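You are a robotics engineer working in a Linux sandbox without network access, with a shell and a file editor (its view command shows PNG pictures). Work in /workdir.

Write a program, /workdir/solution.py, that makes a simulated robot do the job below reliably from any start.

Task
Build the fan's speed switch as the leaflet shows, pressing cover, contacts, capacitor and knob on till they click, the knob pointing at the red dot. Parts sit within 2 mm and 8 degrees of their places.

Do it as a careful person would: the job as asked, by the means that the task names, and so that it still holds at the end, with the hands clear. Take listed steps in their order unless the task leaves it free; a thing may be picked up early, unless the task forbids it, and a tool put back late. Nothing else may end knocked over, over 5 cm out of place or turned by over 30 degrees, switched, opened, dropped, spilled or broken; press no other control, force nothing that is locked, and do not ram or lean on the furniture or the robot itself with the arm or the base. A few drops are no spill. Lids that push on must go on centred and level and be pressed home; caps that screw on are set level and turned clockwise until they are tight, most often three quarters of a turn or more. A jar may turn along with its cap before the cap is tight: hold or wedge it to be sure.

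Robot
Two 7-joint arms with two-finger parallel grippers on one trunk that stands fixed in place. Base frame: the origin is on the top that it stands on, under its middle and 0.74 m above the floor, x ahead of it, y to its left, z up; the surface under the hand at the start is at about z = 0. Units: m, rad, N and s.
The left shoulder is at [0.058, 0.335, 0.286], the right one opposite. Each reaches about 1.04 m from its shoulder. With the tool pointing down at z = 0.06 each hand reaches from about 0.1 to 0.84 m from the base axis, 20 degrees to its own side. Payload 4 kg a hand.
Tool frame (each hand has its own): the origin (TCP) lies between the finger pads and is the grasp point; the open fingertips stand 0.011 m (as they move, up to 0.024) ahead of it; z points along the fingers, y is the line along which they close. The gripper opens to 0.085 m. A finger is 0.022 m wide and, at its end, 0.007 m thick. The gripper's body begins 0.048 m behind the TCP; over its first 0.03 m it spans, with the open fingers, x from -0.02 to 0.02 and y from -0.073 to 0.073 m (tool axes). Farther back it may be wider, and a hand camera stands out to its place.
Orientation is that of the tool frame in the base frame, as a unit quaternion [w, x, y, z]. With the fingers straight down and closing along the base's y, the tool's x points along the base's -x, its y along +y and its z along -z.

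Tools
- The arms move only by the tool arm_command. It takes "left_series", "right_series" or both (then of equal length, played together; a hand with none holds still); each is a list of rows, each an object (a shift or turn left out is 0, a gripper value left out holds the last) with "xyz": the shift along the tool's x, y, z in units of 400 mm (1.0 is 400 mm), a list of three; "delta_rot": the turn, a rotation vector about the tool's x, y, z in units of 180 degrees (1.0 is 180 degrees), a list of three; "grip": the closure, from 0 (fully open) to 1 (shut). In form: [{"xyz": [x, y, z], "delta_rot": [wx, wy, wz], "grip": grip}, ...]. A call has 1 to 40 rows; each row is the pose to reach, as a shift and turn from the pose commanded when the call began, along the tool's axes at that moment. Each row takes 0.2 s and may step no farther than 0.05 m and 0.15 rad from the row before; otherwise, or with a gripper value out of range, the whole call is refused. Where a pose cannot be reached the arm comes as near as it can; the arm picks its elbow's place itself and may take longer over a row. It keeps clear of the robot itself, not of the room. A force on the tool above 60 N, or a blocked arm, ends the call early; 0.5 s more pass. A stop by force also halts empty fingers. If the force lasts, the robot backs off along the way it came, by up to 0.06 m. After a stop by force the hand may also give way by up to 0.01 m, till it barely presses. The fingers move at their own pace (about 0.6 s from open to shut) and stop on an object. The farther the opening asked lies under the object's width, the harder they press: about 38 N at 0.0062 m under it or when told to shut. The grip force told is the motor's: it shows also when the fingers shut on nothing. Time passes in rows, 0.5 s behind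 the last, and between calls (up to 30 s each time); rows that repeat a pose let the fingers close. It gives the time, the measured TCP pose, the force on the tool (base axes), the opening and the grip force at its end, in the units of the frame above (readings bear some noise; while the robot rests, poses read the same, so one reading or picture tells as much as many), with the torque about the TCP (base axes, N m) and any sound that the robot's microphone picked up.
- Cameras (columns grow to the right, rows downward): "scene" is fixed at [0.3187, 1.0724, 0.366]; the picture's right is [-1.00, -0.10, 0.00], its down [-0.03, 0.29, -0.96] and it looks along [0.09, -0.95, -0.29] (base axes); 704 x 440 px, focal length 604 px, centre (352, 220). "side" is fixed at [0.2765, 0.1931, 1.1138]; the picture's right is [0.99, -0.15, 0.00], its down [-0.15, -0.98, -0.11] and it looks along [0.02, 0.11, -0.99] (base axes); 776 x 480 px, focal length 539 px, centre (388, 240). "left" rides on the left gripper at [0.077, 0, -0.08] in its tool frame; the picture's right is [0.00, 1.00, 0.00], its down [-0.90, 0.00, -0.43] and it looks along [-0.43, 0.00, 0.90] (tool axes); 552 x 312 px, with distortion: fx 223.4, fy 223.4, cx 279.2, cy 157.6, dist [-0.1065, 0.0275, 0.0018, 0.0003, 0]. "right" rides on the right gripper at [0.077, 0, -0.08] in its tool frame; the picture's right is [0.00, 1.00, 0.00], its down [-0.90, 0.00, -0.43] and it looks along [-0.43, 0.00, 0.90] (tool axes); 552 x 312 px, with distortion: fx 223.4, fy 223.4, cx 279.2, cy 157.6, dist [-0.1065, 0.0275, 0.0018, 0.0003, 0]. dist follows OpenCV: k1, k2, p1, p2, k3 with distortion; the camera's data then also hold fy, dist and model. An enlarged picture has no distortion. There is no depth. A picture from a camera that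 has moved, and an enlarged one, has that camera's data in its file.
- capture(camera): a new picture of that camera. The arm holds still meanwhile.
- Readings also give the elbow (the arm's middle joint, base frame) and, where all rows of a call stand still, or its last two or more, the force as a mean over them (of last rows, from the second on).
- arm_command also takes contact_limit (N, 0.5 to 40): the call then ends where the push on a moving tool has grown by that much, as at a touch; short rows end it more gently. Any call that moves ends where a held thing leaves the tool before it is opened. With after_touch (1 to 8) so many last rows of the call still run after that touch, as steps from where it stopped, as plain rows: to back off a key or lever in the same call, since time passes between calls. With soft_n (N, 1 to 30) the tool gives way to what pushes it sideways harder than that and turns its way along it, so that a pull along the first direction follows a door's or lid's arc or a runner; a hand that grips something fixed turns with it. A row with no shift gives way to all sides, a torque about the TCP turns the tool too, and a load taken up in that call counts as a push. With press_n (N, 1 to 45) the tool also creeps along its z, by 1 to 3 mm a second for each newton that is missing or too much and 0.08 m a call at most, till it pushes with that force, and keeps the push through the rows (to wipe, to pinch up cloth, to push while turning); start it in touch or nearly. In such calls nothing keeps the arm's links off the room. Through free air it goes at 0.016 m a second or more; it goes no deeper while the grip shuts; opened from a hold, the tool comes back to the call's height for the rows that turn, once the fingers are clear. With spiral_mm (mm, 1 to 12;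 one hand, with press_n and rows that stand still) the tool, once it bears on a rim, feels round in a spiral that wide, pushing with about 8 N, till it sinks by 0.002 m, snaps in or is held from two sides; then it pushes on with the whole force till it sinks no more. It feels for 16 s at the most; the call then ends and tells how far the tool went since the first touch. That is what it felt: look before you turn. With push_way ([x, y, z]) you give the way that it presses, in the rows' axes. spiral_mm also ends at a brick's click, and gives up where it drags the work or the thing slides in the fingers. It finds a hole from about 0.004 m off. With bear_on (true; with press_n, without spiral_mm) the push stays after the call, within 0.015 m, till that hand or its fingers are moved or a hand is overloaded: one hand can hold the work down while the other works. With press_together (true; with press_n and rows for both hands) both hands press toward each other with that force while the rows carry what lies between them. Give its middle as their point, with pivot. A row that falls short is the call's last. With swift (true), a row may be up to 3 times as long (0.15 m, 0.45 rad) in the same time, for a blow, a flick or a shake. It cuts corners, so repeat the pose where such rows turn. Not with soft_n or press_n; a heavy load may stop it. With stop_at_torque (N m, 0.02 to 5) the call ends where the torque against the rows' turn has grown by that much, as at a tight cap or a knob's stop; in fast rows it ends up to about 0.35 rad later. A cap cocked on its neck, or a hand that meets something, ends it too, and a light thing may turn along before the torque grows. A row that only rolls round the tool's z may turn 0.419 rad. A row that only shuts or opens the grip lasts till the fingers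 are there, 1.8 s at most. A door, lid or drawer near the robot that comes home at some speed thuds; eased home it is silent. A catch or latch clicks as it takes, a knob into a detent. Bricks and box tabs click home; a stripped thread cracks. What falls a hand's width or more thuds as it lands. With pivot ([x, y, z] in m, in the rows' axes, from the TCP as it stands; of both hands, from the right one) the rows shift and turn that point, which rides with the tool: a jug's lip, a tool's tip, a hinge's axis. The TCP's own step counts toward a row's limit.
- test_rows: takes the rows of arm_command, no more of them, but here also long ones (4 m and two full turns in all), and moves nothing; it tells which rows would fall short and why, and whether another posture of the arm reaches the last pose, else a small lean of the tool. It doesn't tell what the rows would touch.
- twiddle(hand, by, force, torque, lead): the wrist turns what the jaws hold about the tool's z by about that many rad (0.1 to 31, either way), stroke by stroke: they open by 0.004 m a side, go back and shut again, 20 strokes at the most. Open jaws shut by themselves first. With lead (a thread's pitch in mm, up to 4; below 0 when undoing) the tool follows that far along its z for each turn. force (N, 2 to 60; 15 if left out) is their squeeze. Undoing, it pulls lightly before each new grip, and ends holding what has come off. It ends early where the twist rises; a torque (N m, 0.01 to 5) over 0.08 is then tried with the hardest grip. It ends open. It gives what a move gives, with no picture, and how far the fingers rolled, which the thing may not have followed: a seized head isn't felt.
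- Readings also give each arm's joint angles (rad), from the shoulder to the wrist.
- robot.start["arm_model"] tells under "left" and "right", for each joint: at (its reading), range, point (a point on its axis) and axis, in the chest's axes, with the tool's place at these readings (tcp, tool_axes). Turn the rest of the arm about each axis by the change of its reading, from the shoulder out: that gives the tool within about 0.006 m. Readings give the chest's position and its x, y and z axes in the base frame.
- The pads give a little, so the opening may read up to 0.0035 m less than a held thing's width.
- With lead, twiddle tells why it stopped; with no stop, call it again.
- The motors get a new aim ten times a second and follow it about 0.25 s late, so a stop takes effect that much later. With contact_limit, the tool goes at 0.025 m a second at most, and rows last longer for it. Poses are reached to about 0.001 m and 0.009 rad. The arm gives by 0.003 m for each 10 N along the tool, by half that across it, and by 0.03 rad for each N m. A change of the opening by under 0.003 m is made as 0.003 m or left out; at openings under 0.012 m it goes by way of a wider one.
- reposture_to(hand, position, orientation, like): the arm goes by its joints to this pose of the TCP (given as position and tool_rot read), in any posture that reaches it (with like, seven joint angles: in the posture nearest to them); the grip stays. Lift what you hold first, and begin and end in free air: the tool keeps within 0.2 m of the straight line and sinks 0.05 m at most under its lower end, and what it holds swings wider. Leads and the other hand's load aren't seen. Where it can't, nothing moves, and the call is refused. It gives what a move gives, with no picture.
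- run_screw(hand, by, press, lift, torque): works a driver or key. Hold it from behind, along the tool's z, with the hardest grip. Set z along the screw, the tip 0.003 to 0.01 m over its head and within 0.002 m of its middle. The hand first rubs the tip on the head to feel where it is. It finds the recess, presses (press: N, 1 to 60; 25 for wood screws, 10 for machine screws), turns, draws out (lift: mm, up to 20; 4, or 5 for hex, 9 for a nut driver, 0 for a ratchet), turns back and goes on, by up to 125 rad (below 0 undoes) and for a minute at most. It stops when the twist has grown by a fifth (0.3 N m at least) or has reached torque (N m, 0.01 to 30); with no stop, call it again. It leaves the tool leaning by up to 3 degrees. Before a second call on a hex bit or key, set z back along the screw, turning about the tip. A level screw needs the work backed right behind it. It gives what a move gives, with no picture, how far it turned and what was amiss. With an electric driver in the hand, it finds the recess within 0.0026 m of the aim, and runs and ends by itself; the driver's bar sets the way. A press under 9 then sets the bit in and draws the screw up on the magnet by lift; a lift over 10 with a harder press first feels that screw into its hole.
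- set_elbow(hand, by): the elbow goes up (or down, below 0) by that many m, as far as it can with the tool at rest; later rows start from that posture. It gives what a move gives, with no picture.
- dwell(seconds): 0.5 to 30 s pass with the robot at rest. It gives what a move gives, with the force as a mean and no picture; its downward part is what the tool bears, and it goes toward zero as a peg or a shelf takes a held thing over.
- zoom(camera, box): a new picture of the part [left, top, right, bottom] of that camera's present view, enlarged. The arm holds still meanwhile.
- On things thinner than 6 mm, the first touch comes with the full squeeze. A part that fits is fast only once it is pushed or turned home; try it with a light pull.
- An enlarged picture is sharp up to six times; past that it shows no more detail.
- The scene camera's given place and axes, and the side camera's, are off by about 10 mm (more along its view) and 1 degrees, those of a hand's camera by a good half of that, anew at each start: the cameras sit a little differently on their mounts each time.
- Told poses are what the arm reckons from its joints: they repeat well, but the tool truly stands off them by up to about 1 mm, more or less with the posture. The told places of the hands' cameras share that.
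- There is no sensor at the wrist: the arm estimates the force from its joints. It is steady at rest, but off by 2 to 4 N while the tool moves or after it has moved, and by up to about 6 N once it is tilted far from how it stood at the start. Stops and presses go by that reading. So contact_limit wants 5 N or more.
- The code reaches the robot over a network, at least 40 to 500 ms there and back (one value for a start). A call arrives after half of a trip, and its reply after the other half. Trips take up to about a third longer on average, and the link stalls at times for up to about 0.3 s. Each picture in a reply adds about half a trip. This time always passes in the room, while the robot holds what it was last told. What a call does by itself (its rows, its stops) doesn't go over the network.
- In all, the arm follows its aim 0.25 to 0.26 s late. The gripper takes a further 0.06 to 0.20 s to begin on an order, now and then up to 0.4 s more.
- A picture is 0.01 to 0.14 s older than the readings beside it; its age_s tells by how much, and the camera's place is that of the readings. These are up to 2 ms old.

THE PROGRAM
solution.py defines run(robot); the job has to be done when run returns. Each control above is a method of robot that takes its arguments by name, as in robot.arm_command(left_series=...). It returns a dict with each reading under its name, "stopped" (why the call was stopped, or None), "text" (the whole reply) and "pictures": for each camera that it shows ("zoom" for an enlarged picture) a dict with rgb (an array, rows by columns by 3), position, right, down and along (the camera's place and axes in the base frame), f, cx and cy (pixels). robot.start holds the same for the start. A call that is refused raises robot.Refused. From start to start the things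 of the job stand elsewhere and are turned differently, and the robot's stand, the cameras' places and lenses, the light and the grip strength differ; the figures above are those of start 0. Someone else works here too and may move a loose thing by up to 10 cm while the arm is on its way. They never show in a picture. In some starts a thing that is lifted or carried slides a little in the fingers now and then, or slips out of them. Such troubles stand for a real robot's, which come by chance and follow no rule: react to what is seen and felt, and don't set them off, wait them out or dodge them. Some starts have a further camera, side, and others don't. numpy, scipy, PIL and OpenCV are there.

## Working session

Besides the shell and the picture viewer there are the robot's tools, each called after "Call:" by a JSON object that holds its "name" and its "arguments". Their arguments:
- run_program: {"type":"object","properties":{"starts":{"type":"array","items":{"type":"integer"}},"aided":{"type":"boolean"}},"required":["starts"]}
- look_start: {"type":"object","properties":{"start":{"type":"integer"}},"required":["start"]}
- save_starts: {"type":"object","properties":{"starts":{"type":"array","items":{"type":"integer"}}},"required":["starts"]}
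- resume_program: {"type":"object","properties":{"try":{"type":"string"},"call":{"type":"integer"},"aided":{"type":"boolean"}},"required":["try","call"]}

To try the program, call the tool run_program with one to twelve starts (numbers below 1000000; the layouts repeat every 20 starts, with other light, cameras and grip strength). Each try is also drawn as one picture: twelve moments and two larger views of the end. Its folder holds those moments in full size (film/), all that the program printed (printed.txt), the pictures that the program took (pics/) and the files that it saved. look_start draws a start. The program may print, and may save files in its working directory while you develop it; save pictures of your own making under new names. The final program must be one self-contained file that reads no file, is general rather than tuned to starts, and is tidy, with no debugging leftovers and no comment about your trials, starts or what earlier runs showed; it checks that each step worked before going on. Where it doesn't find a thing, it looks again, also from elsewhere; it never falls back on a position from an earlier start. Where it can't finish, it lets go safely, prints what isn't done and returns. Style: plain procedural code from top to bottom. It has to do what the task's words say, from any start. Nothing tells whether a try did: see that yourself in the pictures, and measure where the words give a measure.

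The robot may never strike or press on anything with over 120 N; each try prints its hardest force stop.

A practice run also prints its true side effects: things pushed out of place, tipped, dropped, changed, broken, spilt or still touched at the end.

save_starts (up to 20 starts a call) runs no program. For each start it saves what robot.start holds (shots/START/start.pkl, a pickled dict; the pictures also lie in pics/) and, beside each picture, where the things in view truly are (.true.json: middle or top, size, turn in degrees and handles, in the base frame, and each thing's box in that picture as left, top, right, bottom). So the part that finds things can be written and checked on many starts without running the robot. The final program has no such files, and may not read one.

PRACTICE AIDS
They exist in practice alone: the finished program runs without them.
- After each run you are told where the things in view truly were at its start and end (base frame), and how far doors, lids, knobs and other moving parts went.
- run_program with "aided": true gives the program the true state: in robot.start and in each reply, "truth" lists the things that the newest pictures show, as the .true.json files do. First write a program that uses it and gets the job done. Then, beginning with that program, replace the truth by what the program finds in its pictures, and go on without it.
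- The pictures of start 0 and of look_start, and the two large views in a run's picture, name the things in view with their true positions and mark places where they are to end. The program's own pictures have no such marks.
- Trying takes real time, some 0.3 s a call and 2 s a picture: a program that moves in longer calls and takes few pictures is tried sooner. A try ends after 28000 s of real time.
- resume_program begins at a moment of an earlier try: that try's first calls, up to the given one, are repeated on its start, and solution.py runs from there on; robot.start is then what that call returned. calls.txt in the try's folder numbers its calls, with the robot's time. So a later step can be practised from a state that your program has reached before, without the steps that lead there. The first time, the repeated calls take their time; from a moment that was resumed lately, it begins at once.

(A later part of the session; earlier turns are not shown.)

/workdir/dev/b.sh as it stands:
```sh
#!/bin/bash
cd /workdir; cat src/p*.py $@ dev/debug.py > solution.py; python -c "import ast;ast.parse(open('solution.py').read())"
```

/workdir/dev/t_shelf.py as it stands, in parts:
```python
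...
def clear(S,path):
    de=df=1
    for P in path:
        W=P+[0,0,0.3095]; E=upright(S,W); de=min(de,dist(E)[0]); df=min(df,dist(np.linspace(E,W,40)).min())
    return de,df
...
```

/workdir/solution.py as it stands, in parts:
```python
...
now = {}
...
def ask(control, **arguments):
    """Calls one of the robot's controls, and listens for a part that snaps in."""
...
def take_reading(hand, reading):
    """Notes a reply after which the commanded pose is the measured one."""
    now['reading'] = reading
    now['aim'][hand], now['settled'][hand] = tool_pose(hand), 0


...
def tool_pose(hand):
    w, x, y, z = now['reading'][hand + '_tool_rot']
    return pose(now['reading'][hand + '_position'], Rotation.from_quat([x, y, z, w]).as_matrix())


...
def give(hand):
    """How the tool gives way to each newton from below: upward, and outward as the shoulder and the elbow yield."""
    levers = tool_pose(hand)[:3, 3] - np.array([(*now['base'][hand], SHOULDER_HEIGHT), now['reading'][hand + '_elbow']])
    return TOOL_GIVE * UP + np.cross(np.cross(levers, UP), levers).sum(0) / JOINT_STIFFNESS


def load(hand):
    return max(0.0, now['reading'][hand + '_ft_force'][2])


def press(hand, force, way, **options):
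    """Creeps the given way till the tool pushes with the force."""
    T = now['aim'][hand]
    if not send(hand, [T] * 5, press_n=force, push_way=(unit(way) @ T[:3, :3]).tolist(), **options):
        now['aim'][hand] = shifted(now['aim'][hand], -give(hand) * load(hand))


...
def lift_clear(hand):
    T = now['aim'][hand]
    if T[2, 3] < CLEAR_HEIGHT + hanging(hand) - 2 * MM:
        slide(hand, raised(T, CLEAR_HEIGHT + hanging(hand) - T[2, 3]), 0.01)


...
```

Call:
{"name": "run_program", "arguments": {"starts": [750,751,752,753,755,756,760,761,764,774,778,779]}}

```text
start 750: the program ran to its end; ended at 541 s after 348 calls; force stops 0; side effects: none; picture: runs/070_start750/film.png
truly, at the start (base frame, m): weighted fan foot middle [0.364, 0.243, 0.025], turned -133.0 degrees; key spring middle [0.551, 0.478, 0.011], turned -136.0 degrees; red switch key middle [0.53, 0.372, 0.017], turned -136.0 degrees; key spring middle [0.519, 0.447, 0.011], turned -136.0 degrees; white switch key middle [0.594, 0.433, 0.017], turned -136.0 degrees; key spring middle [0.487, 0.417, 0.011], turned -136.0 degrees; yellow switch key middle [0.498, 0.342, 0.017], turned -136.0 degrees; key spring middle [0.456, 0.386, 0.011], turned -136.0 degrees; blue switch key middle [0.562, 0.402, 0.017], turned -136.0 degrees; latch bar middle [0.596, 0.335, 0.012], turned -136.0 degrees; contact block middle [0.229, 0.137, 0.016], turned -141.0 degrees; contact block middle [0.185, 0.101, 0.016], turned -141.0 degrees; contact block middle [0.141, 0.066, 0.016], turned -141.0 degrees; switch cover middle [0.268, -0.001, 0.014], turned -141.0 degrees; capacitor middle [0.254, 0.085, 0.019], turned -141.0 degrees; timer knob middle [0.186, 0.03, 0.013],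 turned -141.0 degrees
truly, at the end (base frame, m): weighted fan foot middle [0.364, 0.244, 0.025], turned -133.0 degrees; key spring middle [0.34, 0.283, 0.031], turned -115.0 degrees; red switch key middle [0.358, 0.302, 0.05], turned -133.0 degrees; key spring middle [0.323, 0.264, 0.031], turned -89.0 degrees; white switch key middle [0.34, 0.283, 0.05], turned -133.0 degrees; key spring middle [0.306, 0.245, 0.031], turned -89.0 degrees; yellow switch key middle [0.323, 0.264, 0.05], turned -133.0 degrees; key spring middle [0.358, 0.302, 0.031], turned -88.0 degrees; blue switch key middle [0.305, 0.245, 0.05], turned -133.0 degrees; latch bar middle [0.349, 0.257, 0.032], turned -133.0 degrees; contact block middle [0.364, 0.226, 0.036], turned -133.0 degrees; contact block middle [0.346, 0.207, 0.036], turned -133.0 degrees; contact block middle [0.381, 0.245, 0.036], turned -133.0 degrees; switch cover middle [0.337, 0.268, 0.034], turned -133.0 degrees; capacitor middle [0.438, 0.251, 0.038], turned -133.0 degrees; timer knob middle [0.363, 0.166, 0.034], turned -132.0 degrees
The speed switch is built.

start 751: the program ran to its end; ended at 537 s after 359 calls; force stops 0; side effects: none; picture: runs/070_start751/film.png
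truly, at the start (base frame, m): weighted fan foot middle [0.368, 0.207, 0.025], turned -141.0 degrees; key spring middle [0.544, 0.466, 0.011], turned -134.0 degrees; red switch key middle [0.528, 0.36, 0.017], turned -134.0 degrees; key spring middle [0.514, 0.434, 0.011], turned -134.0 degrees; white switch key middle [0.589, 0.423, 0.017], turned -134.0 degrees; key spring middle [0.483, 0.403, 0.011], turned -134.0 degrees; yellow switch key middle [0.497, 0.328, 0.017], turned -134.0 degrees; key spring middle [0.453, 0.371, 0.011], turned -134.0 degrees; blue switch key middle [0.558, 0.391, 0.017], turned -134.0 degrees; latch bar middle [0.595, 0.326, 0.012], turned -134.0 degrees; contact block middle [0.211, 0.115, 0.016], turned -135.0 degrees; contact block middle [0.172, 0.076, 0.016], turned -135.0 degrees; contact block middle [0.132, 0.036, 0.016], turned -135.0 degrees; switch cover middle [0.265, -0.018, 0.014], turned -135.0 degrees; capacitor middle [0.243, 0.067, 0.019], turned -135.0 degrees; timer knob middle [0.18, 0.005, 0.013], turned -135.0 degrees
truly, at the end (base frame, m): weighted fan foot middle [0.368, 0.207, 0.025], turned -141.0 degrees; key spring middle [0.331, 0.233, 0.031], turned -122.0 degrees; red switch key middle [0.371, 0.265, 0.05], turned -141.0 degrees; key spring middle [0.311, 0.216, 0.031], turned -107.0 degrees; white switch key middle [0.351, 0.249, 0.05], turned -140.0 degrees; key spring middle [0.351, 0.249, 0.031], turned -97.0 degrees; yellow switch key middle [0.33, 0.233, 0.05], turned -141.0 degrees; key spring middle [0.371, 0.266, 0.031], turned -93.0 degrees; blue switch key middle [0.31, 0.216, 0.05], turned -141.0 degrees; latch bar middle [0.356, 0.222, 0.032], turned -141.0 degrees; contact block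 middle [0.346, 0.173, 0.036], turned -141.0 degrees; contact block middle [0.366, 0.189, 0.036], turned -141.0 degrees; contact block middle [0.386, 0.206, 0.036], turned -141.0 degrees; switch cover middle [0.345, 0.235, 0.034], turned -141.0 degrees; capacitor middle [0.443, 0.204, 0.038], turned -141.0 degrees; timer knob middle [0.356, 0.13, 0.034], turned -140.0 degrees
The speed switch is built.

start 752: the program ran to its end; ended at 517 s after 345 calls; force stops 0; side effects: none; picture: runs/070_start752/film.png
truly, at the start (base frame, m): weighted fan foot middle [0.371, 0.202, 0.025], turned -134.0 degrees; key spring middle [0.554, 0.449, 0.011], turned -131.0 degrees; red switch key middle [0.542, 0.341, 0.017], turned -131.0 degrees; key spring middle [0.525, 0.415, 0.011], turned -131.0 degrees; white switch key middle [0.6, 0.408, 0.017], turned -131.0 degrees; key spring middle [0.496, 0.382, 0.011], turned -131.0 degrees; yellow switch key middle [0.514, 0.308, 0.017], turned -131.0 degrees; key spring middle [0.467, 0.349, 0.011], turned -131.0 degrees; blue switch key middle [0.571, 0.375, 0.017], turned -131.0 degrees; latch bar middle [0.611, 0.311, 0.012], turned -131.0 degrees; contact block middle [0.221, 0.102, 0.016], turned -132.0 degrees; contact block middle [0.184, 0.061, 0.016], turned -132.0 degrees; contact block middle [0.146, 0.019, 0.016], turned -132.0 degrees; switch cover middle [0.282, -0.027, 0.014], turned -132.0 degrees; capacitor middle [0.255, 0.056, 0.019], turned -132.0 degrees; timer knob middle [0.196, -0.009, 0.013], turned -132.0 degrees
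truly, at the end (base frame, m): weighted fan foot middle [0.371, 0.202, 0.025], turned -134.0 degrees; key spring middle [0.312, 0.205, 0.031], turned -86.0 degrees; red switch key middle [0.367, 0.26, 0.05], turned -135.0 degrees; key spring middle [0.33, 0.223, 0.031], turned -89.0 degrees; white switch key middle [0.349, 0.242, 0.05], turned -134.0 degrees; key spring middle [0.367, 0.26, 0.031], turned -89.0 degrees; yellow switch key middle [0.33, 0.223, 0.05], turned -135.0 degrees; key spring middle [0.349, 0.241, 0.031], turned -109.0 degrees; blue switch key middle [0.312, 0.204, 0.05], turned -135.0 degrees; latch bar middle [0.356, 0.215, 0.032], turned -134.0 degrees; contact block middle [0.388, 0.202, 0.036], turned -134.0 degrees; contact block middle [0.352, 0.165, 0.036], turned -134.0 degrees; contact block middle [0.37, 0.184, 0.037], turned -134.0 degrees; switch cover middle [0.345, 0.227, 0.034], turned -134.0 degrees; capacitor middle [0.446, 0.207, 0.04], turned -134.0 degrees; timer knob middle [0.367, 0.124, 0.034], turned -134.0 degrees
The speed switch is built.

start 753: the program ran to its end; ended at 623 s after 386 calls; force stops 0; side effects: none; picture: runs/070_start753/film.png
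truly, at the start (base frame, m): weighted fan foot middle [0.36, 0.236, 0.025], turned -142.0 degrees; key spring middle [0.556, 0.465, 0.011], turned -131.0 degrees; red switch key middle [0.545, 0.358, 0.017], turned -131.0 degrees; key spring middle [0.527, 0.432, 0.011], turned -131.0 degrees; white switch key middle [0.602, 0.424, 0.017], turned -131.0 degrees; key spring middle [0.498, 0.399, 0.011], turned -131.0 degrees; yellow switch key middle [0.516, 0.325, 0.017], turned -131.0 degrees; key spring middle [0.469, 0.365, 0.011], turned -131.0 degrees; blue switch key middle [0.574, 0.391, 0.017], turned -131.0 degrees; latch bar middle [0.614, 0.327, 0.012], turned -131.0 degrees; contact block middle [0.198, 0.128, 0.016], turned -134.0 degrees; contact block middle [0.159, 0.088, 0.016], turned -134.0 degrees; contact block middle [0.12, 0.047, 0.016], turned -134.0 degrees; switch cover middle [0.254, -0.004, 0.014], turned -134.0 degrees; capacitor middle [0.23, 0.08, 0.019], turned -134.0 degrees; timer knob middle [0.169, 0.017, 0.013], turned -134.0 degrees
truly, at the end (base frame, m): weighted fan foot middle [0.36, 0.236, 0.025], turned -142.0 degrees; key spring middle [0.302, 0.247, 0.031], turned -126.0 degrees; red switch key middle [0.364, 0.295, 0.05], turned -143.0 degrees; key spring middle [0.323, 0.263, 0.031], turned -92.0 degrees; white switch key middle [0.343, 0.279, 0.05], turned -143.0 degrees; key spring middle [0.364, 0.295, 0.031], turned -95.0 degrees; yellow switch key middle [0.323, 0.263, 0.05], turned -143.0 degrees; key spring middle [0.343, 0.279, 0.031], turned -89.0 degrees; blue switch key middle [0.302, 0.247, 0.05], turned -142.0 degrees; latch bar middle [0.347, 0.252, 0.032], turned -142.0 degrees; contact block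 middle [0.336, 0.203, 0.036], turned -141.0 degrees; contact block middle [0.377, 0.235, 0.036], turned -141.0 degrees; contact block middle [0.357, 0.219, 0.036], turned -143.0 degrees; switch cover middle [0.338, 0.264, 0.034], turned -142.0 degrees; capacitor middle [0.435, 0.231, 0.039], turned -142.0 degrees; timer knob middle [0.346, 0.159, 0.034], turned -142.0 degrees
Trying again: a move was stopped: stopped in row 3 (left hand): the held thing left the tool; the commanded pose is now the measured one.
The speed switch is built.

start 755: the program ran to its end; ended at 534 s after 365 calls; force stops 0; side effects: none; picture: runs/070_start755/film.png
truly, at the start (base frame, m): weighted fan foot middle [0.358, 0.215, 0.025], turned -136.0 degrees; key spring middle [0.549, 0.464, 0.011], turned -138.0 degrees; red switch key middle [0.526, 0.359, 0.017], turned -138.0 degrees; key spring middle [0.516, 0.434, 0.011], turned -138.0 degrees; white switch key middle [0.591, 0.418, 0.017], turned -138.0 degrees; key spring middle [0.484, 0.405, 0.011], turned -138.0 degrees; yellow switch key middle [0.493, 0.329, 0.017], turned -138.0 degrees; key spring middle [0.451, 0.375, 0.011], turned -138.0 degrees; blue switch key middle [0.558, 0.388, 0.017], turned -138.0 degrees; latch bar middle [0.59, 0.32, 0.012], turned -138.0 degrees; contact block middle [0.231, 0.102, 0.016], turned -137.0 degrees; contact block middle [0.19, 0.064, 0.016], turned -137.0 degrees; contact block middle [0.149, 0.026, 0.016], turned -137.0 degrees; switch cover middle [0.28, -0.033, 0.014], turned -137.0 degrees; capacitor middle [0.26, 0.053, 0.019], turned -137.0 degrees; timer knob middle [0.196, -0.007, 0.013], turned -137.0 degrees
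truly, at the end (base frame, m): weighted fan foot middle [0.358, 0.215, 0.025], turned -136.0 degrees; key spring middle [0.318, 0.238, 0.031], turned -120.0 degrees; red switch key middle [0.355, 0.274, 0.05], turned -136.0 degrees; key spring middle [0.298, 0.22, 0.031], turned -98.0 degrees; white switch key middle [0.337, 0.256, 0.05], turned -137.0 degrees; key spring middle [0.336, 0.256, 0.031], turned -96.0 degrees; yellow switch key middle [0.318, 0.238, 0.05], turned -136.0 degrees; key spring middle [0.355, 0.274, 0.031], turned -95.0 degrees; blue switch key middle [0.299, 0.22, 0.05], turned -137.0 degrees; latch bar middle [0.344, 0.229, 0.032], turned -136.0 degrees; contact block middle [0.338, 0.18, 0.036], turned -137.0 degrees; contact block middle [0.375, 0.216, 0.036], turned -136.0 degrees; contact block middle [0.357, 0.198, 0.036], turned -136.0 degrees; switch cover middle [0.333, 0.241, 0.034], turned -136.0 degrees; capacitor middle [0.433, 0.218, 0.039], turned -136.0 degrees; timer knob middle [0.352, 0.138, 0.034], turned -136.0 degrees
Trying again: the fingers met something on their way down to the cover.
The speed switch is built.

start 756: the program ran to its end; ended at 501 s after 349 calls; force stops 0; side effects: none; picture: runs/070_start756/film.png
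truly, at the start (base frame, m): weighted fan foot middle [0.385, 0.19, 0.025], turned -130.0 degrees; key spring middle [0.565, 0.451, 0.011], turned -131.0 degrees; red switch key middle [0.554, 0.344, 0.017], turned -131.0 degrees; key spring middle [0.536, 0.418, 0.011], turned -131.0 degrees; white switch key middle [0.612, 0.41, 0.017], turned -131.0 degrees; key spring middle [0.507, 0.385, 0.011], turned -131.0 degrees; yellow switch key middle [0.525, 0.311, 0.017], turned -131.0 degrees; key spring middle [0.478, 0.351, 0.011], turned -131.0 degrees; blue switch key middle [0.583, 0.377, 0.017], turned -131.0 degrees; latch bar middle [0.623, 0.313, 0.012], turned -131.0 degrees; contact block middle [0.191, 0.128, 0.016], turned -133.0 degrees; contact block middle [0.153, 0.087, 0.016], turned -133.0 degrees; contact block middle [0.115, 0.046, 0.016], turned -133.0 degrees; switch cover middle [0.25, -0.002, 0.014], turned -133.0 degrees; capacitor middle [0.224, 0.082, 0.019], turned -133.0 degrees; timer knob middle [0.164, 0.017, 0.013], turned -133.0 degrees
truly, at the end (base frame, m): weighted fan foot middle [0.385, 0.19, 0.025], turned -130.0 degrees; key spring middle [0.326, 0.19, 0.031], turned -81.0 degrees; red switch key middle [0.376, 0.249, 0.05], turned -130.0 degrees; key spring middle [0.343, 0.209, 0.031], turned -78.0 degrees; white switch key middle [0.359, 0.229, 0.05], turned -130.0 degrees; key spring middle [0.36, 0.229, 0.031], turned -79.0 degrees; yellow switch key middle [0.342, 0.209, 0.05], turned -130.0 degrees; key spring middle [0.376, 0.249, 0.031], turned -78.0 degrees; blue switch key middle [0.326, 0.189, 0.05], turned -130.0 degrees; latch bar middle [0.37, 0.203, 0.032], turned -130.0 degrees; contact block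 middle [0.386, 0.173, 0.036], turned -130.0 degrees; contact block middle [0.368, 0.153, 0.036], turned -131.0 degrees; contact block middle [0.402, 0.192, 0.036], turned -130.0 degrees; switch cover middle [0.357, 0.214, 0.034], turned -130.0 degrees; capacitor middle [0.459, 0.201, 0.039], turned -130.0 degrees; timer knob middle [0.387, 0.112, 0.034], turned -130.0 degrees
The speed switch is built.

start 760: the program ran to its end; ended at 568 s after 355 calls; force stops 0; side effects: none; picture: runs/070_start760/film.png
truly, at the start (base frame, m): weighted fan foot middle [0.346, 0.22, 0.025], turned -131.0 degrees; key spring middle [0.536, 0.464, 0.011], turned -118.0 degrees; red switch key middle [0.549, 0.357, 0.017], turned -118.0 degrees; key spring middle [0.515, 0.426, 0.011], turned -118.0 degrees; white switch key middle [0.59, 0.435, 0.017], turned -118.0 degrees; key spring middle [0.494, 0.387, 0.011], turned -118.0 degrees; yellow switch key middle [0.528, 0.319, 0.017], turned -118.0 degrees; key spring middle [0.473, 0.348, 0.011], turned -118.0 degrees; blue switch key middle [0.57, 0.396, 0.017], turned -118.0 degrees; latch bar middle [0.622, 0.343, 0.012], turned -118.0 degrees; contact block middle [0.211, 0.115, 0.016], turned -135.0 degrees; contact block middle [0.172, 0.076, 0.016], turned -135.0 degrees; contact block middle [0.132, 0.036, 0.016], turned -135.0 degrees; switch cover middle [0.265, -0.018, 0.014], turned -135.0 degrees; capacitor middle [0.243, 0.067, 0.019], turned -135.0 degrees; timer knob middle [0.18, 0.005, 0.013], turned -135.0 degrees
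truly, at the end (base frame, m): weighted fan foot middle [0.346, 0.22, 0.025], turned -131.0 degrees; key spring middle [0.287, 0.22, 0.031], turned -93.0 degrees; red switch key middle [0.338, 0.278, 0.05], turned -131.0 degrees; key spring middle [0.304, 0.239, 0.031], turned -66.0 degrees; white switch key middle [0.321, 0.259, 0.05], turned -131.0 degrees; key spring middle [0.321, 0.259, 0.031], turned -68.0 degrees; yellow switch key middle [0.304, 0.239, 0.05], turned -131.0 degrees; key spring middle [0.338, 0.278, 0.031], turned -64.0 degrees; blue switch key middle [0.287, 0.219, 0.05], turned -131.0 degrees; latch bar middle [0.331, 0.233, 0.032], turned -131.0 degrees; contact block middle [0.364, 0.222, 0.036], turned -130.0 degrees; contact block middle [0.33, 0.183, 0.036], turned -131.0 degrees; contact block middle [0.347, 0.202, 0.036], turned -130.0 degrees; switch cover middle [0.319, 0.244, 0.034], turned -131.0 degrees; capacitor middle [0.42, 0.23, 0.038], turned -130.0 degrees; timer knob middle [0.348, 0.142, 0.034], turned -130.0 degrees
The speed switch is built.

start 761: the program ran to its end; ended at 583 s after 392 calls; force stops 0; side effects: none; picture: runs/070_start761/film.png
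truly, at the start (base frame, m): weighted fan foot middle [0.232, -0.088, 0.025], turned -101.0 degrees; key spring middle [0.155, 0.219, 0.011], turned -88.0 degrees; red switch key middle [0.219, 0.133, 0.017], turned -88.0 degrees; key spring middle [0.156, 0.175, 0.011], turned -88.0 degrees; white switch key middle [0.217, 0.221, 0.017], turned -88.0 degrees; key spring middle [0.157, 0.131, 0.011], turned -88.0 degrees; yellow switch key middle [0.221, 0.089, 0.017], turned -88.0 degrees; key spring middle [0.159, 0.087, 0.011], turned -88.0 degrees; blue switch key middle [0.218, 0.177, 0.017], turned -88.0 degrees; latch bar middle [0.291, 0.158, 0.012], turned -88.0 degrees; contact block middle [0.168, -0.269, 0.016], turned -90.0 degrees; contact block middle [0.168, -0.325, 0.016], turned -90.0 degrees; contact block middle [0.168, -0.381, 0.016], turned -90.0 degrees; switch cover middle [0.3, -0.325, 0.014], turned -90.0 degrees; capacitor middle [0.224, -0.281, 0.019], turned -90.0 degrees; timer knob middle [0.224, -0.369, 0.013], turned -90.0 degrees
truly, at the end (base frame, m): weighted fan foot middle [0.232, -0.088, 0.025], turned -101.0 degrees; key spring middle [0.196, -0.042, 0.031], turned -42.0 degrees; red switch key middle [0.196, -0.042, 0.05], turned -100.0 degrees; white switch key middle [0.192, -0.067, 0.05], turned -101.0 degrees; yellow switch key middle [0.187, -0.093, 0.05], turned -100.0 degrees; blue switch key middle [0.182, -0.119, 0.05], turned -101.0 degrees; latch bar middle [0.213, -0.085, 0.032], turned -101.0 degrees; contact block middle [0.237, -0.129, 0.036], turned -101.0 degrees; contact block middle [0.242, -0.103, 0.036], turned -101.0 degrees; contact block middle [0.246, -0.078, 0.036], turned -100.0 degrees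; switch cover middle [0.197, -0.082, 0.034], turned -100.0 degrees; capacitor middle [0.292, -0.042, 0.039], turned -100.0 degrees; timer knob middle [0.273, -0.155, 0.034], turned -99.0 degrees; contact tray middle [0.24, -0.325, 0.006], turned -90.0 degrees; switch leaflet middle [0.529, -0.075, 0.133], turned -85.0 degrees; key tray middle [0.229, 0.156, 0.006], turned -88.0 degrees
The speed switch is built.

start 764: the program ran to its end; ended at 573 s after 392 calls; force stops 0; side effects: none; picture: runs/070_start764/film.png
truly, at the start (base frame, m): weighted fan foot middle [0.214, -0.085, 0.025], turned -84.0 degrees; key spring middle [0.153, 0.223, 0.011], turned -86.0 degrees; red switch key middle [0.221, 0.139, 0.017], turned -86.0 degrees; key spring middle [0.156, 0.179, 0.011], turned -86.0 degrees; white switch key middle [0.215, 0.227, 0.017], turned -86.0 degrees; key spring middle [0.159, 0.135, 0.011], turned -86.0 degrees; yellow switch key middle [0.224, 0.096, 0.017], turned -86.0 degrees; key spring middle [0.162, 0.091, 0.011], turned -86.0 degrees; blue switch key middle [0.218, 0.183, 0.017], turned -86.0 degrees; latch bar middle [0.291, 0.166, 0.012], turned -86.0 degrees; contact block middle [0.173, -0.262, 0.016], turned -91.0 degrees; contact block middle [0.172, -0.318, 0.016], turned -91.0 degrees; contact block middle [0.172, -0.374, 0.016], turned -91.0 degrees; switch cover middle [0.304, -0.32, 0.014], turned -91.0 degrees; capacitor middle [0.229, -0.275, 0.019], turned -91.0 degrees; timer knob middle [0.228, -0.363, 0.013], turned -91.0 degrees
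truly, at the end (base frame, m): weighted fan foot middle [0.214, -0.085, 0.025], turned -84.0 degrees; key spring middle [0.172, -0.102, 0.031], turned -21.0 degrees; red switch key middle [0.167, -0.05, 0.05], turned -84.0 degrees; white switch key middle [0.169, -0.076, 0.05], turned -84.0 degrees; yellow switch key middle [0.172, -0.102, 0.05], turned -84.0 degrees; blue switch key middle [0.175, -0.128, 0.05], turned -84.0 degrees; latch bar middle [0.195, -0.087, 0.032], turned -84.0 degrees; contact block middle [0.23, -0.122, 0.036], turned -84.0 degrees; contact block middle [0.225, -0.071, 0.036], turned -84.0 degrees; contact block middle [0.228, -0.096, 0.036], turned -84.0 degrees; switch cover middle [0.179, -0.088, 0.034], turned -84.0 degrees; capacitor middle [0.258, -0.024, 0.039], turned -84.0 degrees; timer knob middle [0.272, -0.137, 0.034], turned -85.0 degrees; contact tray middle [0.244, -0.319, 0.006], turned -91.0 degrees; switch leaflet middle [0.515, -0.079, 0.133], turned -90.0 degrees; key tray middle [0.229, 0.162, 0.006], turned -86.0 degrees
The speed switch is built.

start 774: the program ran to its end; ended at 552 s after 391 calls; force stops 0; side effects: none; picture: runs/070_start774/film.png
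truly, at the start (base frame, m): weighted fan foot middle [0.187, 0.129, 0.025], turned -89.0 degrees; key spring middle [0.192, 0.43, 0.011], turned -92.0 degrees; red switch key middle [0.251, 0.34, 0.017], turned -92.0 degrees; key spring middle [0.19, 0.386, 0.011], turned -92.0 degrees; white switch key middle [0.253, 0.428, 0.017], turned -92.0 degrees; key spring middle [0.189, 0.342, 0.011], turned -92.0 degrees; yellow switch key middle [0.25, 0.296, 0.017], turned -92.0 degrees; key spring middle [0.188, 0.298, 0.011], turned -92.0 degrees; blue switch key middle [0.252, 0.384, 0.017], turned -92.0 degrees; latch bar middle [0.324, 0.36, 0.012], turned -92.0 degrees; contact block middle [0.161, -0.069, 0.016], turned -94.0 degrees; contact block middle [0.157, -0.125, 0.016], turned -94.0 degrees; contact block middle [0.153, -0.181, 0.016], turned -94.0 degrees; switch cover middle [0.289, -0.134, 0.014], turned -94.0 degrees; capacitor middle [0.216, -0.085, 0.019], turned -94.0 degrees; timer knob middle [0.21, -0.173, 0.013], turned -94.0 degrees
truly, at the end (base frame, m): weighted fan foot middle [0.187, 0.129, 0.025], turned -89.0 degrees; key spring middle [0.144, 0.089, 0.031], turned -86.0 degrees; red switch key middle [0.143, 0.167, 0.05], turned -89.0 degrees; key spring middle [0.144, 0.115, 0.031], turned -83.0 degrees; white switch key middle [0.143, 0.141, 0.05], turned -88.0 degrees; key spring middle [0.142, 0.168, 0.031], turned -4.0 degrees; yellow switch key middle [0.144, 0.115, 0.05], turned -89.0 degrees; key spring middle [0.143, 0.142, 0.031], turned -89.0 degrees; blue switch key middle [0.144, 0.089, 0.05], turned -89.0 degrees; latch bar middle [0.168, 0.129, 0.032], turned -89.0 degrees; contact block middle [0.2, 0.09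, 0.036], turned -89.0 degrees; contact block middle [0.199, 0.142, 0.036], turned -88.0 degrees; contact block middle [0.2, 0.116, 0.036], turned -89.0 degrees; switch cover middle [0.151, 0.128, 0.034], turned -89.0 degrees; capacitor middle [0.236, 0.186, 0.039], turned -89.0 degrees; timer knob middle [0.24, 0.072, 0.034], turned -88.0 degrees
Trying again: the spring is not where it was.
The speed switch is built.

start 778: the program ran to its end; ended at 675 s after 385 calls; force stops 0; side effects: none; picture: runs/070_start778/film.png
truly, at the start (base frame, m): weighted fan foot middle [0.368, -0.184, 0.025], turned -56.0 degrees; key spring middle [0.127, 0.005, 0.011], turned -44.0 degrees; red switch key middle [0.234, -0.011, 0.017], turned -44.0 degrees; key spring middle [0.159, -0.026, 0.011], turned -44.0 degrees; white switch key middle [0.17, 0.05, 0.017], turned -44.0 degrees; key spring middle [0.191, -0.056, 0.011], turned -44.0 degrees; yellow switch key middle [0.266, -0.041, 0.017], turned -44.0 degrees; key spring middle [0.223, -0.086, 0.011], turned -44.0 degrees; blue switch key middle [0.202, 0.019, 0.017], turned -44.0 degrees; latch bar middle [0.267, 0.056, 0.012], turned -44.0 degrees; contact block middle [0.447, -0.357, 0.016], turned -46.0 degrees; contact block middle [0.486, -0.397, 0.016], turned -46.0 degrees; contact block middle [0.525, -0.437, 0.016], turned -46.0 degrees; switch cover middle [0.581, -0.305, 0.014], turned -46.0 degrees; capacitor middle [0.496, -0.326, 0.019], turned -46.0 degrees; timer knob middle [0.557, -0.39, 0.013], turned -46.0 degrees
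truly, at the end (base frame, m): weighted fan foot middle [0.368, -0.184, 0.025], turned -56.0 degrees; key spring middle [0.353, -0.241, 0.031], turned 170.0 degrees; red switch key middle [0.31, -0.177, 0.05], turned -56.0 degrees; key spring middle [0.324, -0.199, 0.031], turned -163.0 degrees; white switch key middle [0.324, -0.199, 0.05], turned -56.0 degrees; key spring middle [0.339, -0.219, 0.031], turned -160.0 degrees; yellow switch key middle [0.339, -0.22, 0.05], turned -56.0 degrees; key spring middle [0.31, -0.177, 0.031], turned -159.0 degrees; blue switch key middle [0.353, -0.242, 0.05], turned -56.0 degrees; latch bar middle [0.351, -0.195, 0.032], turned -56.0 degrees; contact block middle [0.4, -0.21, 0.036], turned -56.0 degrees; contact block middle [0.37, -0.167, 0.036], turned -56.0 degrees; contact block middle [0.385, -0.188, 0.036], turned -56.0 degrees; switch cover middle [0.338, -0.204, 0.034], turned -56.0 degrees; capacitor middle [0.377, -0.11, 0.039], turned -56.0 degrees; timer knob middle [0.443, -0.203, 0.034], turned -54.0 degrees
The speed switch is built.

start 779: the program ran to its end; ended at 654 s after 380 calls; force stops 0; side effects: none; picture: runs/070_start779/film.png
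truly, at the start (base frame, m): weighted fan foot middle [0.188, 0.124, 0.025], turned -99.0 degrees; red switch key middle [0.247, 0.341, 0.017], turned -90.0 degrees; key spring middle [0.185, 0.385, 0.011], turned -90.0 degrees; white switch key middle [0.247, 0.429, 0.017], turned -90.0 degrees; key spring middle [0.185, 0.341, 0.011], turned -90.0 degrees; yellow switch key middle [0.247, 0.297, 0.017], turned -90.0 degrees; key spring middle [0.185, 0.297, 0.011], turned -90.0 degrees; blue switch key middle [0.247, 0.385, 0.017], turned -90.0 degrees; latch bar middle [0.319, 0.363, 0.012], turned -90.0 degrees; contact block middle [0.167, -0.068, 0.016], turned -88.0 degrees; contact block middle [0.169, -0.124, 0.016], turned -88.0 degrees; contact block middle [0.171, -0.18, 0.016], turned -88.0 degrees; switch cover middle [0.301, -0.119, 0.014], turned -88.0 degrees; capacitor middle [0.223, -0.078, 0.019], turned -88.0 degrees; timer knob middle [0.226, -0.166, 0.013], turned -88.0 degrees; switch leaflet middle [0.526, 0.094, 0.133], turned -86.0 degrees
truly, at the end (base frame, m): weighted fan foot middle [0.188, 0.124, 0.025], turned -99.0 degrees; key spring middle [0.138, 0.092, 0.031], turned -102.0 degrees; red switch key middle [0.15, 0.169, 0.05], turned -99.0 degrees; key spring middle [0.147, 0.143, 0.031], turned -102.0 degrees; white switch key middle [0.146, 0.143, 0.05], turned -99.0 degrees; key spring middle [0.15, 0.169, 0.031], turned -66.0 degrees; yellow switch key middle [0.142, 0.118, 0.05], turned -99.0 degrees; key spring middle [0.142, 0.118, 0.031], turned -72.0 degrees; blue switch key middle [0.138, 0.092, 0.05], turned -99.0 degrees; latch bar middle [0.168, 0.127, 0.032], turned -99.0 degrees; contact block middle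 [0.197, 0.109, 0.036], turned -100.0 degrees; contact block middle [0.201, 0.135, 0.036], turned -99.0 degrees; contact block middle [0.193, 0.083, 0.036], turned -99.0 degrees; switch cover middle [0.152, 0.129, 0.034], turned -99.0 degrees; capacitor middle [0.246, 0.171, 0.039], turned -100.0 degrees; timer knob middle [0.23, 0.058, 0.034], turned -98.0 degrees
The speed switch is built.
```

```bash
cd /workdir; grep -c "leant\|blocked" runs/070_*/trace.txt | grep -v ":0"; n=$(grep -n "===== 13" runs/070_start752/trace.txt | cut -d: -f1); sed -n "$((n)),$((n+34))p" runs/070_start752/trace.txt | cut -c1-260; ls runs/070_start752; cat src/p30_parts.py | sed -n 55,92p
```

```text
===== 13 capacitor t 438.7 call 283
  choose pick_up left cost 0.9 gap 32 lean [-0. -0.] rolls [1.8  1.11] 0.4s
    send l pick_up 9 gap 0.0320  to [306.5 115.  100. ] err [-0.3 -0.  -0.3] F [0.6, 0.8, -0.8] op 0.0316 el [0.186 0.233 0.675] 0.01 q7 -0.735  t 441.7
    send l pick_up 8 gap 0.0320  to [253.9  56.4 100. ] err [0.1 0.2 0.2] F [-0.3, 1.0, -0.4] op 0.0316 el [0.14  0.185 0.673] 0.02 q7 -1.642  t 443.9
  locate#101 sight_part capacitor q 0.80 d [-0.2  0.2  0.1 -0.   0.   5.5] 0.1s
    send l pick_up 15  {'contact_limit': 10} to [254.2  56.4  41. ] err [-0.3 -0.2 -0.2] F [-0.6, 0.3, 1.1] op 0.0316 el [0.175 0.139 0.643] 0.02 q7 -1.595  t 447.9
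  locate#102 sight_part capacitor q 0.93 d [ 0.3  0.1  0.1  0.  -0.1  1.1] 0.1s
    send l pick_up 2 gap 0.0000  to [254.2  56.4  41. ] err [-0.2 -0.4  0. ] F [-0.3, 0.2, 1.2] op 0.02 el [0.175 0.139 0.643] 0.02 q7 -1.595  t 449.7
    send l hover 13   to [444.9 207.4 112.1] err [-0.4  1.1 -0. ] F [-1.8, -0.2, 0.0] op 0.02 el [0.24  0.247 0.657] 0.02 q7 -0.955  t 453.0
  locate#103 sight_foot FITTINGS q 0.82 d [-0.2  0.8  0.   0.   0.  -0.1] 0.1s
    send l hover 11  {'contact_limit': 10} to [445.5 206.9  74.1] err [-0.2  0.5 -0.2] F [0.7, 0.2, 0.8] op 0.02 el [0.267 0.237 0.64 ] 0.03 q7 -0.93  t 456.2
  locate#104 hold_in q 0.86
  hold [ 0.1 -0.   0.1] [-2.7 -0.5 -1.1]
  locate#105 sight_foot FITTINGS q 0.81 d [ 0.4 -0.3  0.1  0.1 -0.  -1.9] 0.1s
    send l set_in 9  {'contact_limit': 10} to [445.1 206.5  60.7] err [-0.1 -0.3  5. ] F [-0.4, 1.1, -0.1] op 0.02 el [0.273 0.235 0.636] 0.03 q7 -0.92 ["stopped in row 9 (left hand): the force on the tool changed by as much as was asked; the commanded pose no
  out [ 0.4  0.3  4.5  3.  -5.  -2.5] True False
  out [ 0.4  0.3  4.5  3.  -5.  -2.5] True False
    send l let_go 2 gap 0.0260  to [445.1 206.5  65.7] err [-0.1 -0.3  0.8] F [-0.7, 1.2, -0.2] op 0.0256 el [0.272 0.236 0.637] 0.03 q7 -0.922  t 460.6
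    send l lift_clear 5   to [445.1 206.5 100. ] err [ 0.1 -0.4  0.5] F [0.1, 1.1, -0.9] op 0.0256 el [0.248 0.243 0.652] 0.03 q7 -0.942  t 462.2
  locate#106 sits_right capacitor q 0.92 d [-0.   0.   4.1 -4.6  2.5 -2.1] 0.1s
  locate#107 sits_right capacitor q 0.92 d [-0.1  0.1  4.2 -0.   4.5 -1.3] 0.1s
  sits True
  choose press_home left cost 0.3 gap 0 lean [0. 0.] rolls [1.11] 0.6s
    send l press_home 2 gap 0.0000  to [445.1 206.7 100. ] err [-0.3  0.1  0.2] F [0.2, 0.6, -0.4] op 0.0 el [0.248 0.243 0.652] 0.03 q7 -0.941  t 464.0
  locate#108 sight_foot FITTINGS q 0.88 d [-0.1  0.2  0.1 -0.   0.   0.9] 0.1s
    send l press_home 12  {'contact_limit': 7} to [445.3 206.7  69.3] err [-0.6  0.2 11.9] F [-0.2, 0.6, 1.0] op 0.0 el [0.262 0.239 0.644] 0.03 q7 -0.935 ["stopped in row 10 (left hand): the force on the tool changed by as much as was asked; the commanded pos
    send l press_home 5  {'press_n': 16} to [445.3 206.7  81.2] err [-0.5  0.2 -3.2] F [-1.5, 0.9, 13.2] op 0.0 el [0.263 0.239 0.643] 0.03 q7 -0.93 ['heard: snap'] t 468.5
    send l lift_clear 4   to [443.2 207.3 100. ] err [0.1 0.4 0. ] F [-0.3, -0.2, -0.4] op 0.0 el [0.247 0.243 0.653] 0.03 q7 -0.946  t 470.0
===== 14 knob t 470.0 call 305
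  choose pick_up left cost 0.2 gap 43 lean [ 0. -0.] rolls [ 0.21 -0.44] 1.1s
    send l pick_up 8 gap 0.0430  to [316.8  96.3 100. ] err [-1.4 -0.  -0.2] F [0.4, 0.8, -0.2] op 0.0436 el [0.192 0.222 0.67 ] 0.01 q7 -0.679  t 472.9
    send l pick_up 8 gap 0.0430  to [196.3  -9.7 100. ] err [-0.2 -0.4 -0.4] F [-0.4, 0.7, -0.9] op 0.0436 el [0.17  0.176 0.662] 0.05 q7 -0.424  t 475.2
  locate#109 sight_part knob q 0.78 d [ -0.   -0.3  -0.   -0.    0.  -13.7] 0.1s
  pointer pointed sight_part 0.0 deg
    send l pick_up 17  {'contact_limit': 10} to [196.1  -9.5  32.1] err [-0.6 -0.3 -0.3] F [-0.5, 0.9, 0.7] op 0.0436 el [0.188 0.12  0.627] 0.04 q7 -0.478  t 479.6
calls.txt
film
film.png
log.pkl
pics
printed.txt
solution.py
state0.pkl
state1.pkl
state10.pkl
state11.pkl
state12.pkl
state13.pkl
state14.pkl
state2.pkl
state3.pkl
state4.pkl
state5.pkl
state6.pkl
state7.pkl
state8.pkl
state9.pkl
trace.txt
                  marking(oblong(2.7, 12, KNOB_TOP, y=-7)))


FITTINGS = foot_fittings()
FOOT = joined(FITTINGS, foot_outline())
KEYS = {'red key': 'red', 'white key': 'grey', 'yellow key': 'yellow', 'blue key': 'blue'}

# period: the turn after which the part looks the same; grips: the tool's headings at which it can be held;
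# width: its width between the fingers; tip: the height of the fingertips over its underside.
# The knob has twelve facets, and is held by two of them: held by its corners, it would roll in the fingers.
KINDS = {
    'latch bar': dict(shape=bar_shape(), size=(104, 10, 16), period=np.pi, tints='grey dark',
                      grips=FRONT_AND_BACK, width=2.4, tip=6),
    'spring': dict(shape=solid(circle(6.05, 0.8), circle(6.05, 12), circle(5, 12), circle(5, 0.8)),
                   size=(12, 12, 13), period=0, tints='grey dark', grips=FRONT_AND_BACK, width=12, tip=4),
    'cover': dict(shape=cover_shape(), size=(120, 57, 20), period=2 * np.pi, tints='grey',
                  grips=FRONT_AND_BACK, width=57, tip=9.5),
    'contact': dict(shape=contact_shape(), size=(12, 14, 24), period=np.pi, tints='brown yellow',
                    grips=SIDES, width=12, tip=10),
    'capacitor': dict(shape=box(38.1, 20.1, 0, 27.8), size=(38, 20, 29), period=np.pi, tints='grey dark',
                      grips=FRONT_AND_BACK, width=20, tip=13),
    'knob': dict(shape=knob_shape(), size=(32, 32, 19), period=2 * np.pi, tints='cream glare',
                 grips=ALL_ROUND + np.pi / 12, width=31, tip=5),
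    **{key: dict(shape=key_shape(dots), size=(20, 29, 25), period=np.pi, tints=tint,
                 grips=FRONT_AND_BACK, width=25, tip=10) for dots, (key, tint) in enumerate(KEYS.items())},
}

# place: on the foot; entry: the height over it at which the part meets its guide; guided: the height at which it
# can be let go; release: how far the fingers have room to open; thumbs: their gap for pressing it home.
STEPS = [
    dict(kind='latch bar', place=(0, -21, DECK), entry=4, guided=1.4, release=6),
    *[dict(kind='spring', place=(x, POST_Y, DECK), entry=26, guided=17, release=4) for x in POST_X],
    *[dict(kind=key, place=(x, POST_Y, DECK + 13), entry=13, guided=5, release=6) for key, x in zip(KEYS, POST_X)],
    dict(kind='cover', place=(0, -37, DECK), entry=38, guided=5, release=6, thumbs=47),
    *[dict(kind='contact', place=(x, 11, DECK), entry=7, guided=3.6, release=3.2, thumbs=0) for x in POST_X[1:]],
    dict(kind='capacitor', place=(-56, 49, DECK), entry=8, guided=6.4, release=6, thumbs=0),
    dict(kind='knob', place=(*DIAL, DECK), entry=13, guided=6, release=6, thumbs=0),
]
```

```bash
cd /workdir; sed -n 298,308p runs/070_start752/calls.txt | cut -c1-200; for r in runs/069_* runs/070_*; do echo -n "$r "; awk '/=====/{k=$3} /heard: snap/{ match($0,/press_n.: [0-9]+/); p=substr($0,RSTART+10,RLENGTH-10); match($0,/to \[[^]]*\]/); split(substr($0,RSTART+4,RLENGTH-5),a," "); match($0,/err \[[^]]*\]/); split(substr($0,RSTART+5,RLENGTH-6),b," "); match($0,/F \[[^]]*\]/); split(substr($0,RSTART+3,RLENGTH-4),c,", "); printf "%s:%s z%.1f F%.0f | ", substr(k,1,4), p, a[3]+b[3], c[3]}' $r/trace.txt; echo; done
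```

```text
298 462.2 s arm_command
299 462.4 s zoom
300 462.9 s test_rows
301 464.0 s arm_command
302 464.1 s zoom
303 466.9 s arm_command
304 468.5 s arm_command
305 470.0 s arm_command
306 470.7 s test_rows
307 472.9 s arm_command
308 475.2 s arm_command
runs/069_start742 cove:24 z64.7 F25 | cont:30 z71.6 F32 | cont:30 z71.4 F33 | cont:24 z71.7 F25 | capa:24 z76.9 F24 | knob:24 z67.0 F26 | 
runs/069_start743 cove:16 z64.6 F16 | cont:30 z72.0 F32 | cont:30 z71.9 F31 | cont:30 z72.1 F31 | capa:35 z77.2 F0 | knob:24 z67.2 F24 | 
runs/069_start744 cove:16 z64.5 F16 | cont:24 z71.8 F24 | cont:24 z71.7 F25 | cont:16 z71.7 F16 | capa:24 z76.8 F24 | knob:30 z67.1 F31 | 
runs/069_start745 cove:24 z64.3 F26 | cont:12 z59.7 F-0 | cont:16 z72.0 F17 | cont:24 z71.7 F24 | capa:30 z76.9 F30 | knob:24 z66.9 F26 | 
runs/069_start746 cove:16 z64.8 F16 | cont:16 z71.8 F18 | cont:24 z71.5 F26 | cont:16 z71.7 F16 | capa:24 z76.5 F25 | knob:16 z66.9 F17 | 
runs/069_start747 cove:16 z64.9 F17 | cont:16 z71.8 F16 | cont:24 z71.7 F22 | cont:24 z71.8 F26 | capa:35 z76.8 F36 | knob:16 z67.0 F16 | 
runs/069_start748 cove:24 z64.9 F24 | cont:16 z71.8 F18 | cont:24 z71.6 F24 | cont:30 z71.8 F30 | capa:24 z76.7 F25 | knob:30 z66.8 F32 | 
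runs/069_start749 cove:16 z65.1 F17 | cont:30 z71.6 F31 | cont:24 z71.8 F24 | cont:16 z71.9 F17 | capa:24 z76.8 F26 | knob:24 z67.1 F26 | 
runs/069_start754 cove:16 z65.4 F15 | cont:16 z71.7 F15 | cont:16 z71.8 F16 | cont:12 z57.8 F2 | capa:24 z76.9 F26 | knob:30 z66.9 F33 | 
runs/069_start757 cove:16 z64.4 F16 | cont:24 z71.4 F26 | cont:24 z71.4 F24 | cont:12 z58.0 F1 | capa:30 z76.8 F29 | knob:24 z66.7 F27 | 
runs/069_start758 cove:24 z64.5 F28 | cont:16 z71.9 F17 | cont:16 z71.7 F19 | cont:24 z71.7 F25 | capa:24 z77.1 F26 | knob:24 z66.9 F26 | 
runs/069_start759 cove:16 z64.4 F15 | cont:24 z71.5 F27 | cont:30 z71.3 F32 | cont:24 z71.5 F25 | capa:24 z76.8 F22 | knob:30 z66.9 F31 | 
runs/070_start750 cove:16 z64.4 F17 | cont:24 z71.7 F24 | cont:12 z57.4 F3 | cont:24 z71.6 F24 | capa:30 z76.3 F32 | knob:30 z66.8 F30 | 
runs/070_start751 cove:24 z63.9 F25 | cont:24 z71.4 F24 | cont:30 z71.6 F33 | cont:24 z71.8 F23 | capa:35 z76.4 F38 | knob:16 z66.9 F18 | 
runs/070_start752 cove:16 z64.7 F16 | cont:24 z71.7 F26 | cont:24 z71.7 F26 | cont:12 z57.5 F2 | capa:16 z78.0 F13 | knob:30 z67.0 F32 | 
runs/070_start753 cove:16 z64.9 F17 | cont:24 z71.7 F25 | cont:24 z71.7 F24 | cont:16 z71.8 F17 | capa:30 z76.6 F30 | knob:24 z66.9 F24 | 
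runs/070_start755 cove:16 z64.1 F14 | cont:24 z71.4 F26 | cont:16 z71.6 F14 | cont:12 z57.8 F2 | capa:30 z76.7 F32 | knob:24 z66.5 F24 | 
runs/070_start756 cove:16 z64.0 F16 | cont:24 z71.6 F25 | cont:16 z71.7 F18 | cont:12 z57.3 F2 | capa:24 z76.5 F26 | knob:24 z66.6 F26 | 
runs/070_start760 cove:24 z64.9 F26 | cont:16 z71.7 F15 | cont:16 z71.7 F17 | cont:16 z71.7 F15 | capa:45 z76.6 F47 | knob:16 z66.9 F17 | 
runs/070_start761 cove:16 z64.7 F15 | cont:24 z72.1 F26 | cont: z58.6 F1 | cont:24 z72.0 F25 | capa:30 z77.0 F31 | knob:24 z67.3 F24 | 
runs/070_start764 cove:24 z63.7 F24 | cont:16 z71.3 F16 | cont:24 z71.1 F25 | cont:16 z71.3 F17 | capa:24 z76.5 F22 | knob:30 z66.4 F30 | 
runs/070_start774 cove:24 z64.1 F24 | cont:24 z71.6 F26 | cont:12 z59.2 F1 | cont:16 z72.3 F15 | capa:16 z77.4 F14 | knob:16 z67.5 F16 | 
runs/070_start778 cove:24 z64.2 F24 | cont:30 z71.4 F32 | cont:24 z71.5 F27 | cont:16 z71.7 F17 | capa:30 z76.6 F33 | knob:30 z66.7 F33 | 
runs/070_start779 cove:16 z64.7 F16 | cont:24 z71.5 F26 | cont: z58.2 F-4 | cont:12 z58.1 F1 | capa:24 z76.6 F19 | knob:24 z66.7 F27 | 
```

```bash
cd /workdir; cat dev/res.sh; cat > /tmp/x.py <<'EOF'

def run(robot):
    now.clear(); now.update(pickle.load(open('/workdir/runs/070_start752/state13.pkl','rb')),robot=robot)
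    take_reading('left',robot.start); hand='left'
    print(tool_pose(hand)[:3,3], now['reading']['left_ft_force'])
    for f in (16,20,24,30,35):
        press(hand,f,-give(hand)); print(f,tool_pose(hand)[:3,3], now['reading']['left_ft_force'],[l for l in now['reading']['text'].split('\n') if 'heard' in l])
    lift_clear(hand)
    ask('capture',camera='left')
EOF
(cat src/p*.py; echo "import pickle"; cat /tmp/x.py) > solution.py
```

```text
#!/bin/bash
# res.sh rundir step : build for resume, print call
cd /workdir; dev/b.sh; sed -i "s/    to_do = list(STEPS)/    to_do = STEPS[len(now['placed']):]/" solution.py; echo "RESUME='/workdir/runs/$1/state$2.pkl'" >> solution.py; grep "===== $2 " runs/$1/trace.txt
```

Call:
{"name": "resume_program", "arguments": {"try": "070_start752", "call": 304}}

```text
start 752: the program ran to its end; ended at 479 s after 7 calls; force stops 0; side effects: none; picture: runs/071_start752/film.png
truly, at the start (base frame, m): weighted fan foot middle [0.371, 0.202, 0.025], turned -134.0 degrees; key spring middle [0.554, 0.449, 0.011], turned -131.0 degrees; red switch key middle [0.542, 0.341, 0.017], turned -131.0 degrees; key spring middle [0.525, 0.415, 0.011], turned -131.0 degrees; white switch key middle [0.6, 0.408, 0.017], turned -131.0 degrees; key spring middle [0.496, 0.382, 0.011], turned -131.0 degrees; yellow switch key middle [0.514, 0.308, 0.017], turned -131.0 degrees; key spring middle [0.467, 0.349, 0.011], turned -131.0 degrees; blue switch key middle [0.571, 0.375, 0.017], turned -131.0 degrees; latch bar middle [0.611, 0.311, 0.012], turned -131.0 degrees; contact block middle [0.221, 0.102, 0.016], turned -132.0 degrees; contact block middle [0.184, 0.061, 0.016], turned -132.0 degrees; contact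 block middle [0.146, 0.019, 0.016], turned -132.0 degrees; switch cover middle [0.282, -0.027, 0.014], turned -132.0 degrees; capacitor middle [0.255, 0.056, 0.019], turned -132.0 degrees; timer knob middle [0.196, -0.009, 0.013], turned -132.0 degrees
truly, at the end (base frame, m): weighted fan foot middle [0.371, 0.202, 0.025], turned -134.0 degrees; red switch key middle [0.367, 0.26, 0.05], turned -135.0 degrees; white switch key middle [0.349, 0.242, 0.05], turned -134.0 degrees; yellow switch key middle [0.33, 0.223, 0.05], turned -135.0 degrees; blue switch key middle [0.312, 0.204, 0.05], turned -135.0 degrees; latch bar middle [0.356, 0.215, 0.032], turned -134.0 degrees; contact block middle [0.388, 0.202, 0.036], turned -134.0 degrees; contact block middle [0.352, 0.165, 0.036], turned -134.0 degrees; contact block middle [0.37, 0.184, 0.037], turned -134.0 degrees; switch cover middle [0.345, 0.227, 0.034], turned -134.0 degrees; capacitor middle [0.445, 0.207, 0.039], turned -134.0 degrees; timer knob middle [0.196, -0.009, 0.013], turned -132.0 degrees; key tray middle [0.564, 0.351, 0.006], turned -131.0 degrees; switch leaflet middle [0.617, -0.013, 0.133], turned -136.0 degrees; contact tray middle [0.237, 0.013, 0.006], turned -132.0 degrees
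[0.4448 0.207  0.078 ] [-1.5, 0.9, 13.2]
16 [0.4447 0.207  0.0767] [0.0, 2.1, 16.6] []
20 [0.4447 0.207  0.0766] [-1.2, 2.3, 21.0] []
24 [0.4446 0.2071 0.0766] [-1.2, 2.2, 25.1] []
30 [0.4446 0.2071 0.0766] [-1.7, 2.0, 30.9] []
35 [0.4446 0.2071 0.0766] [-3.6, 2.3, 37.6] []
```

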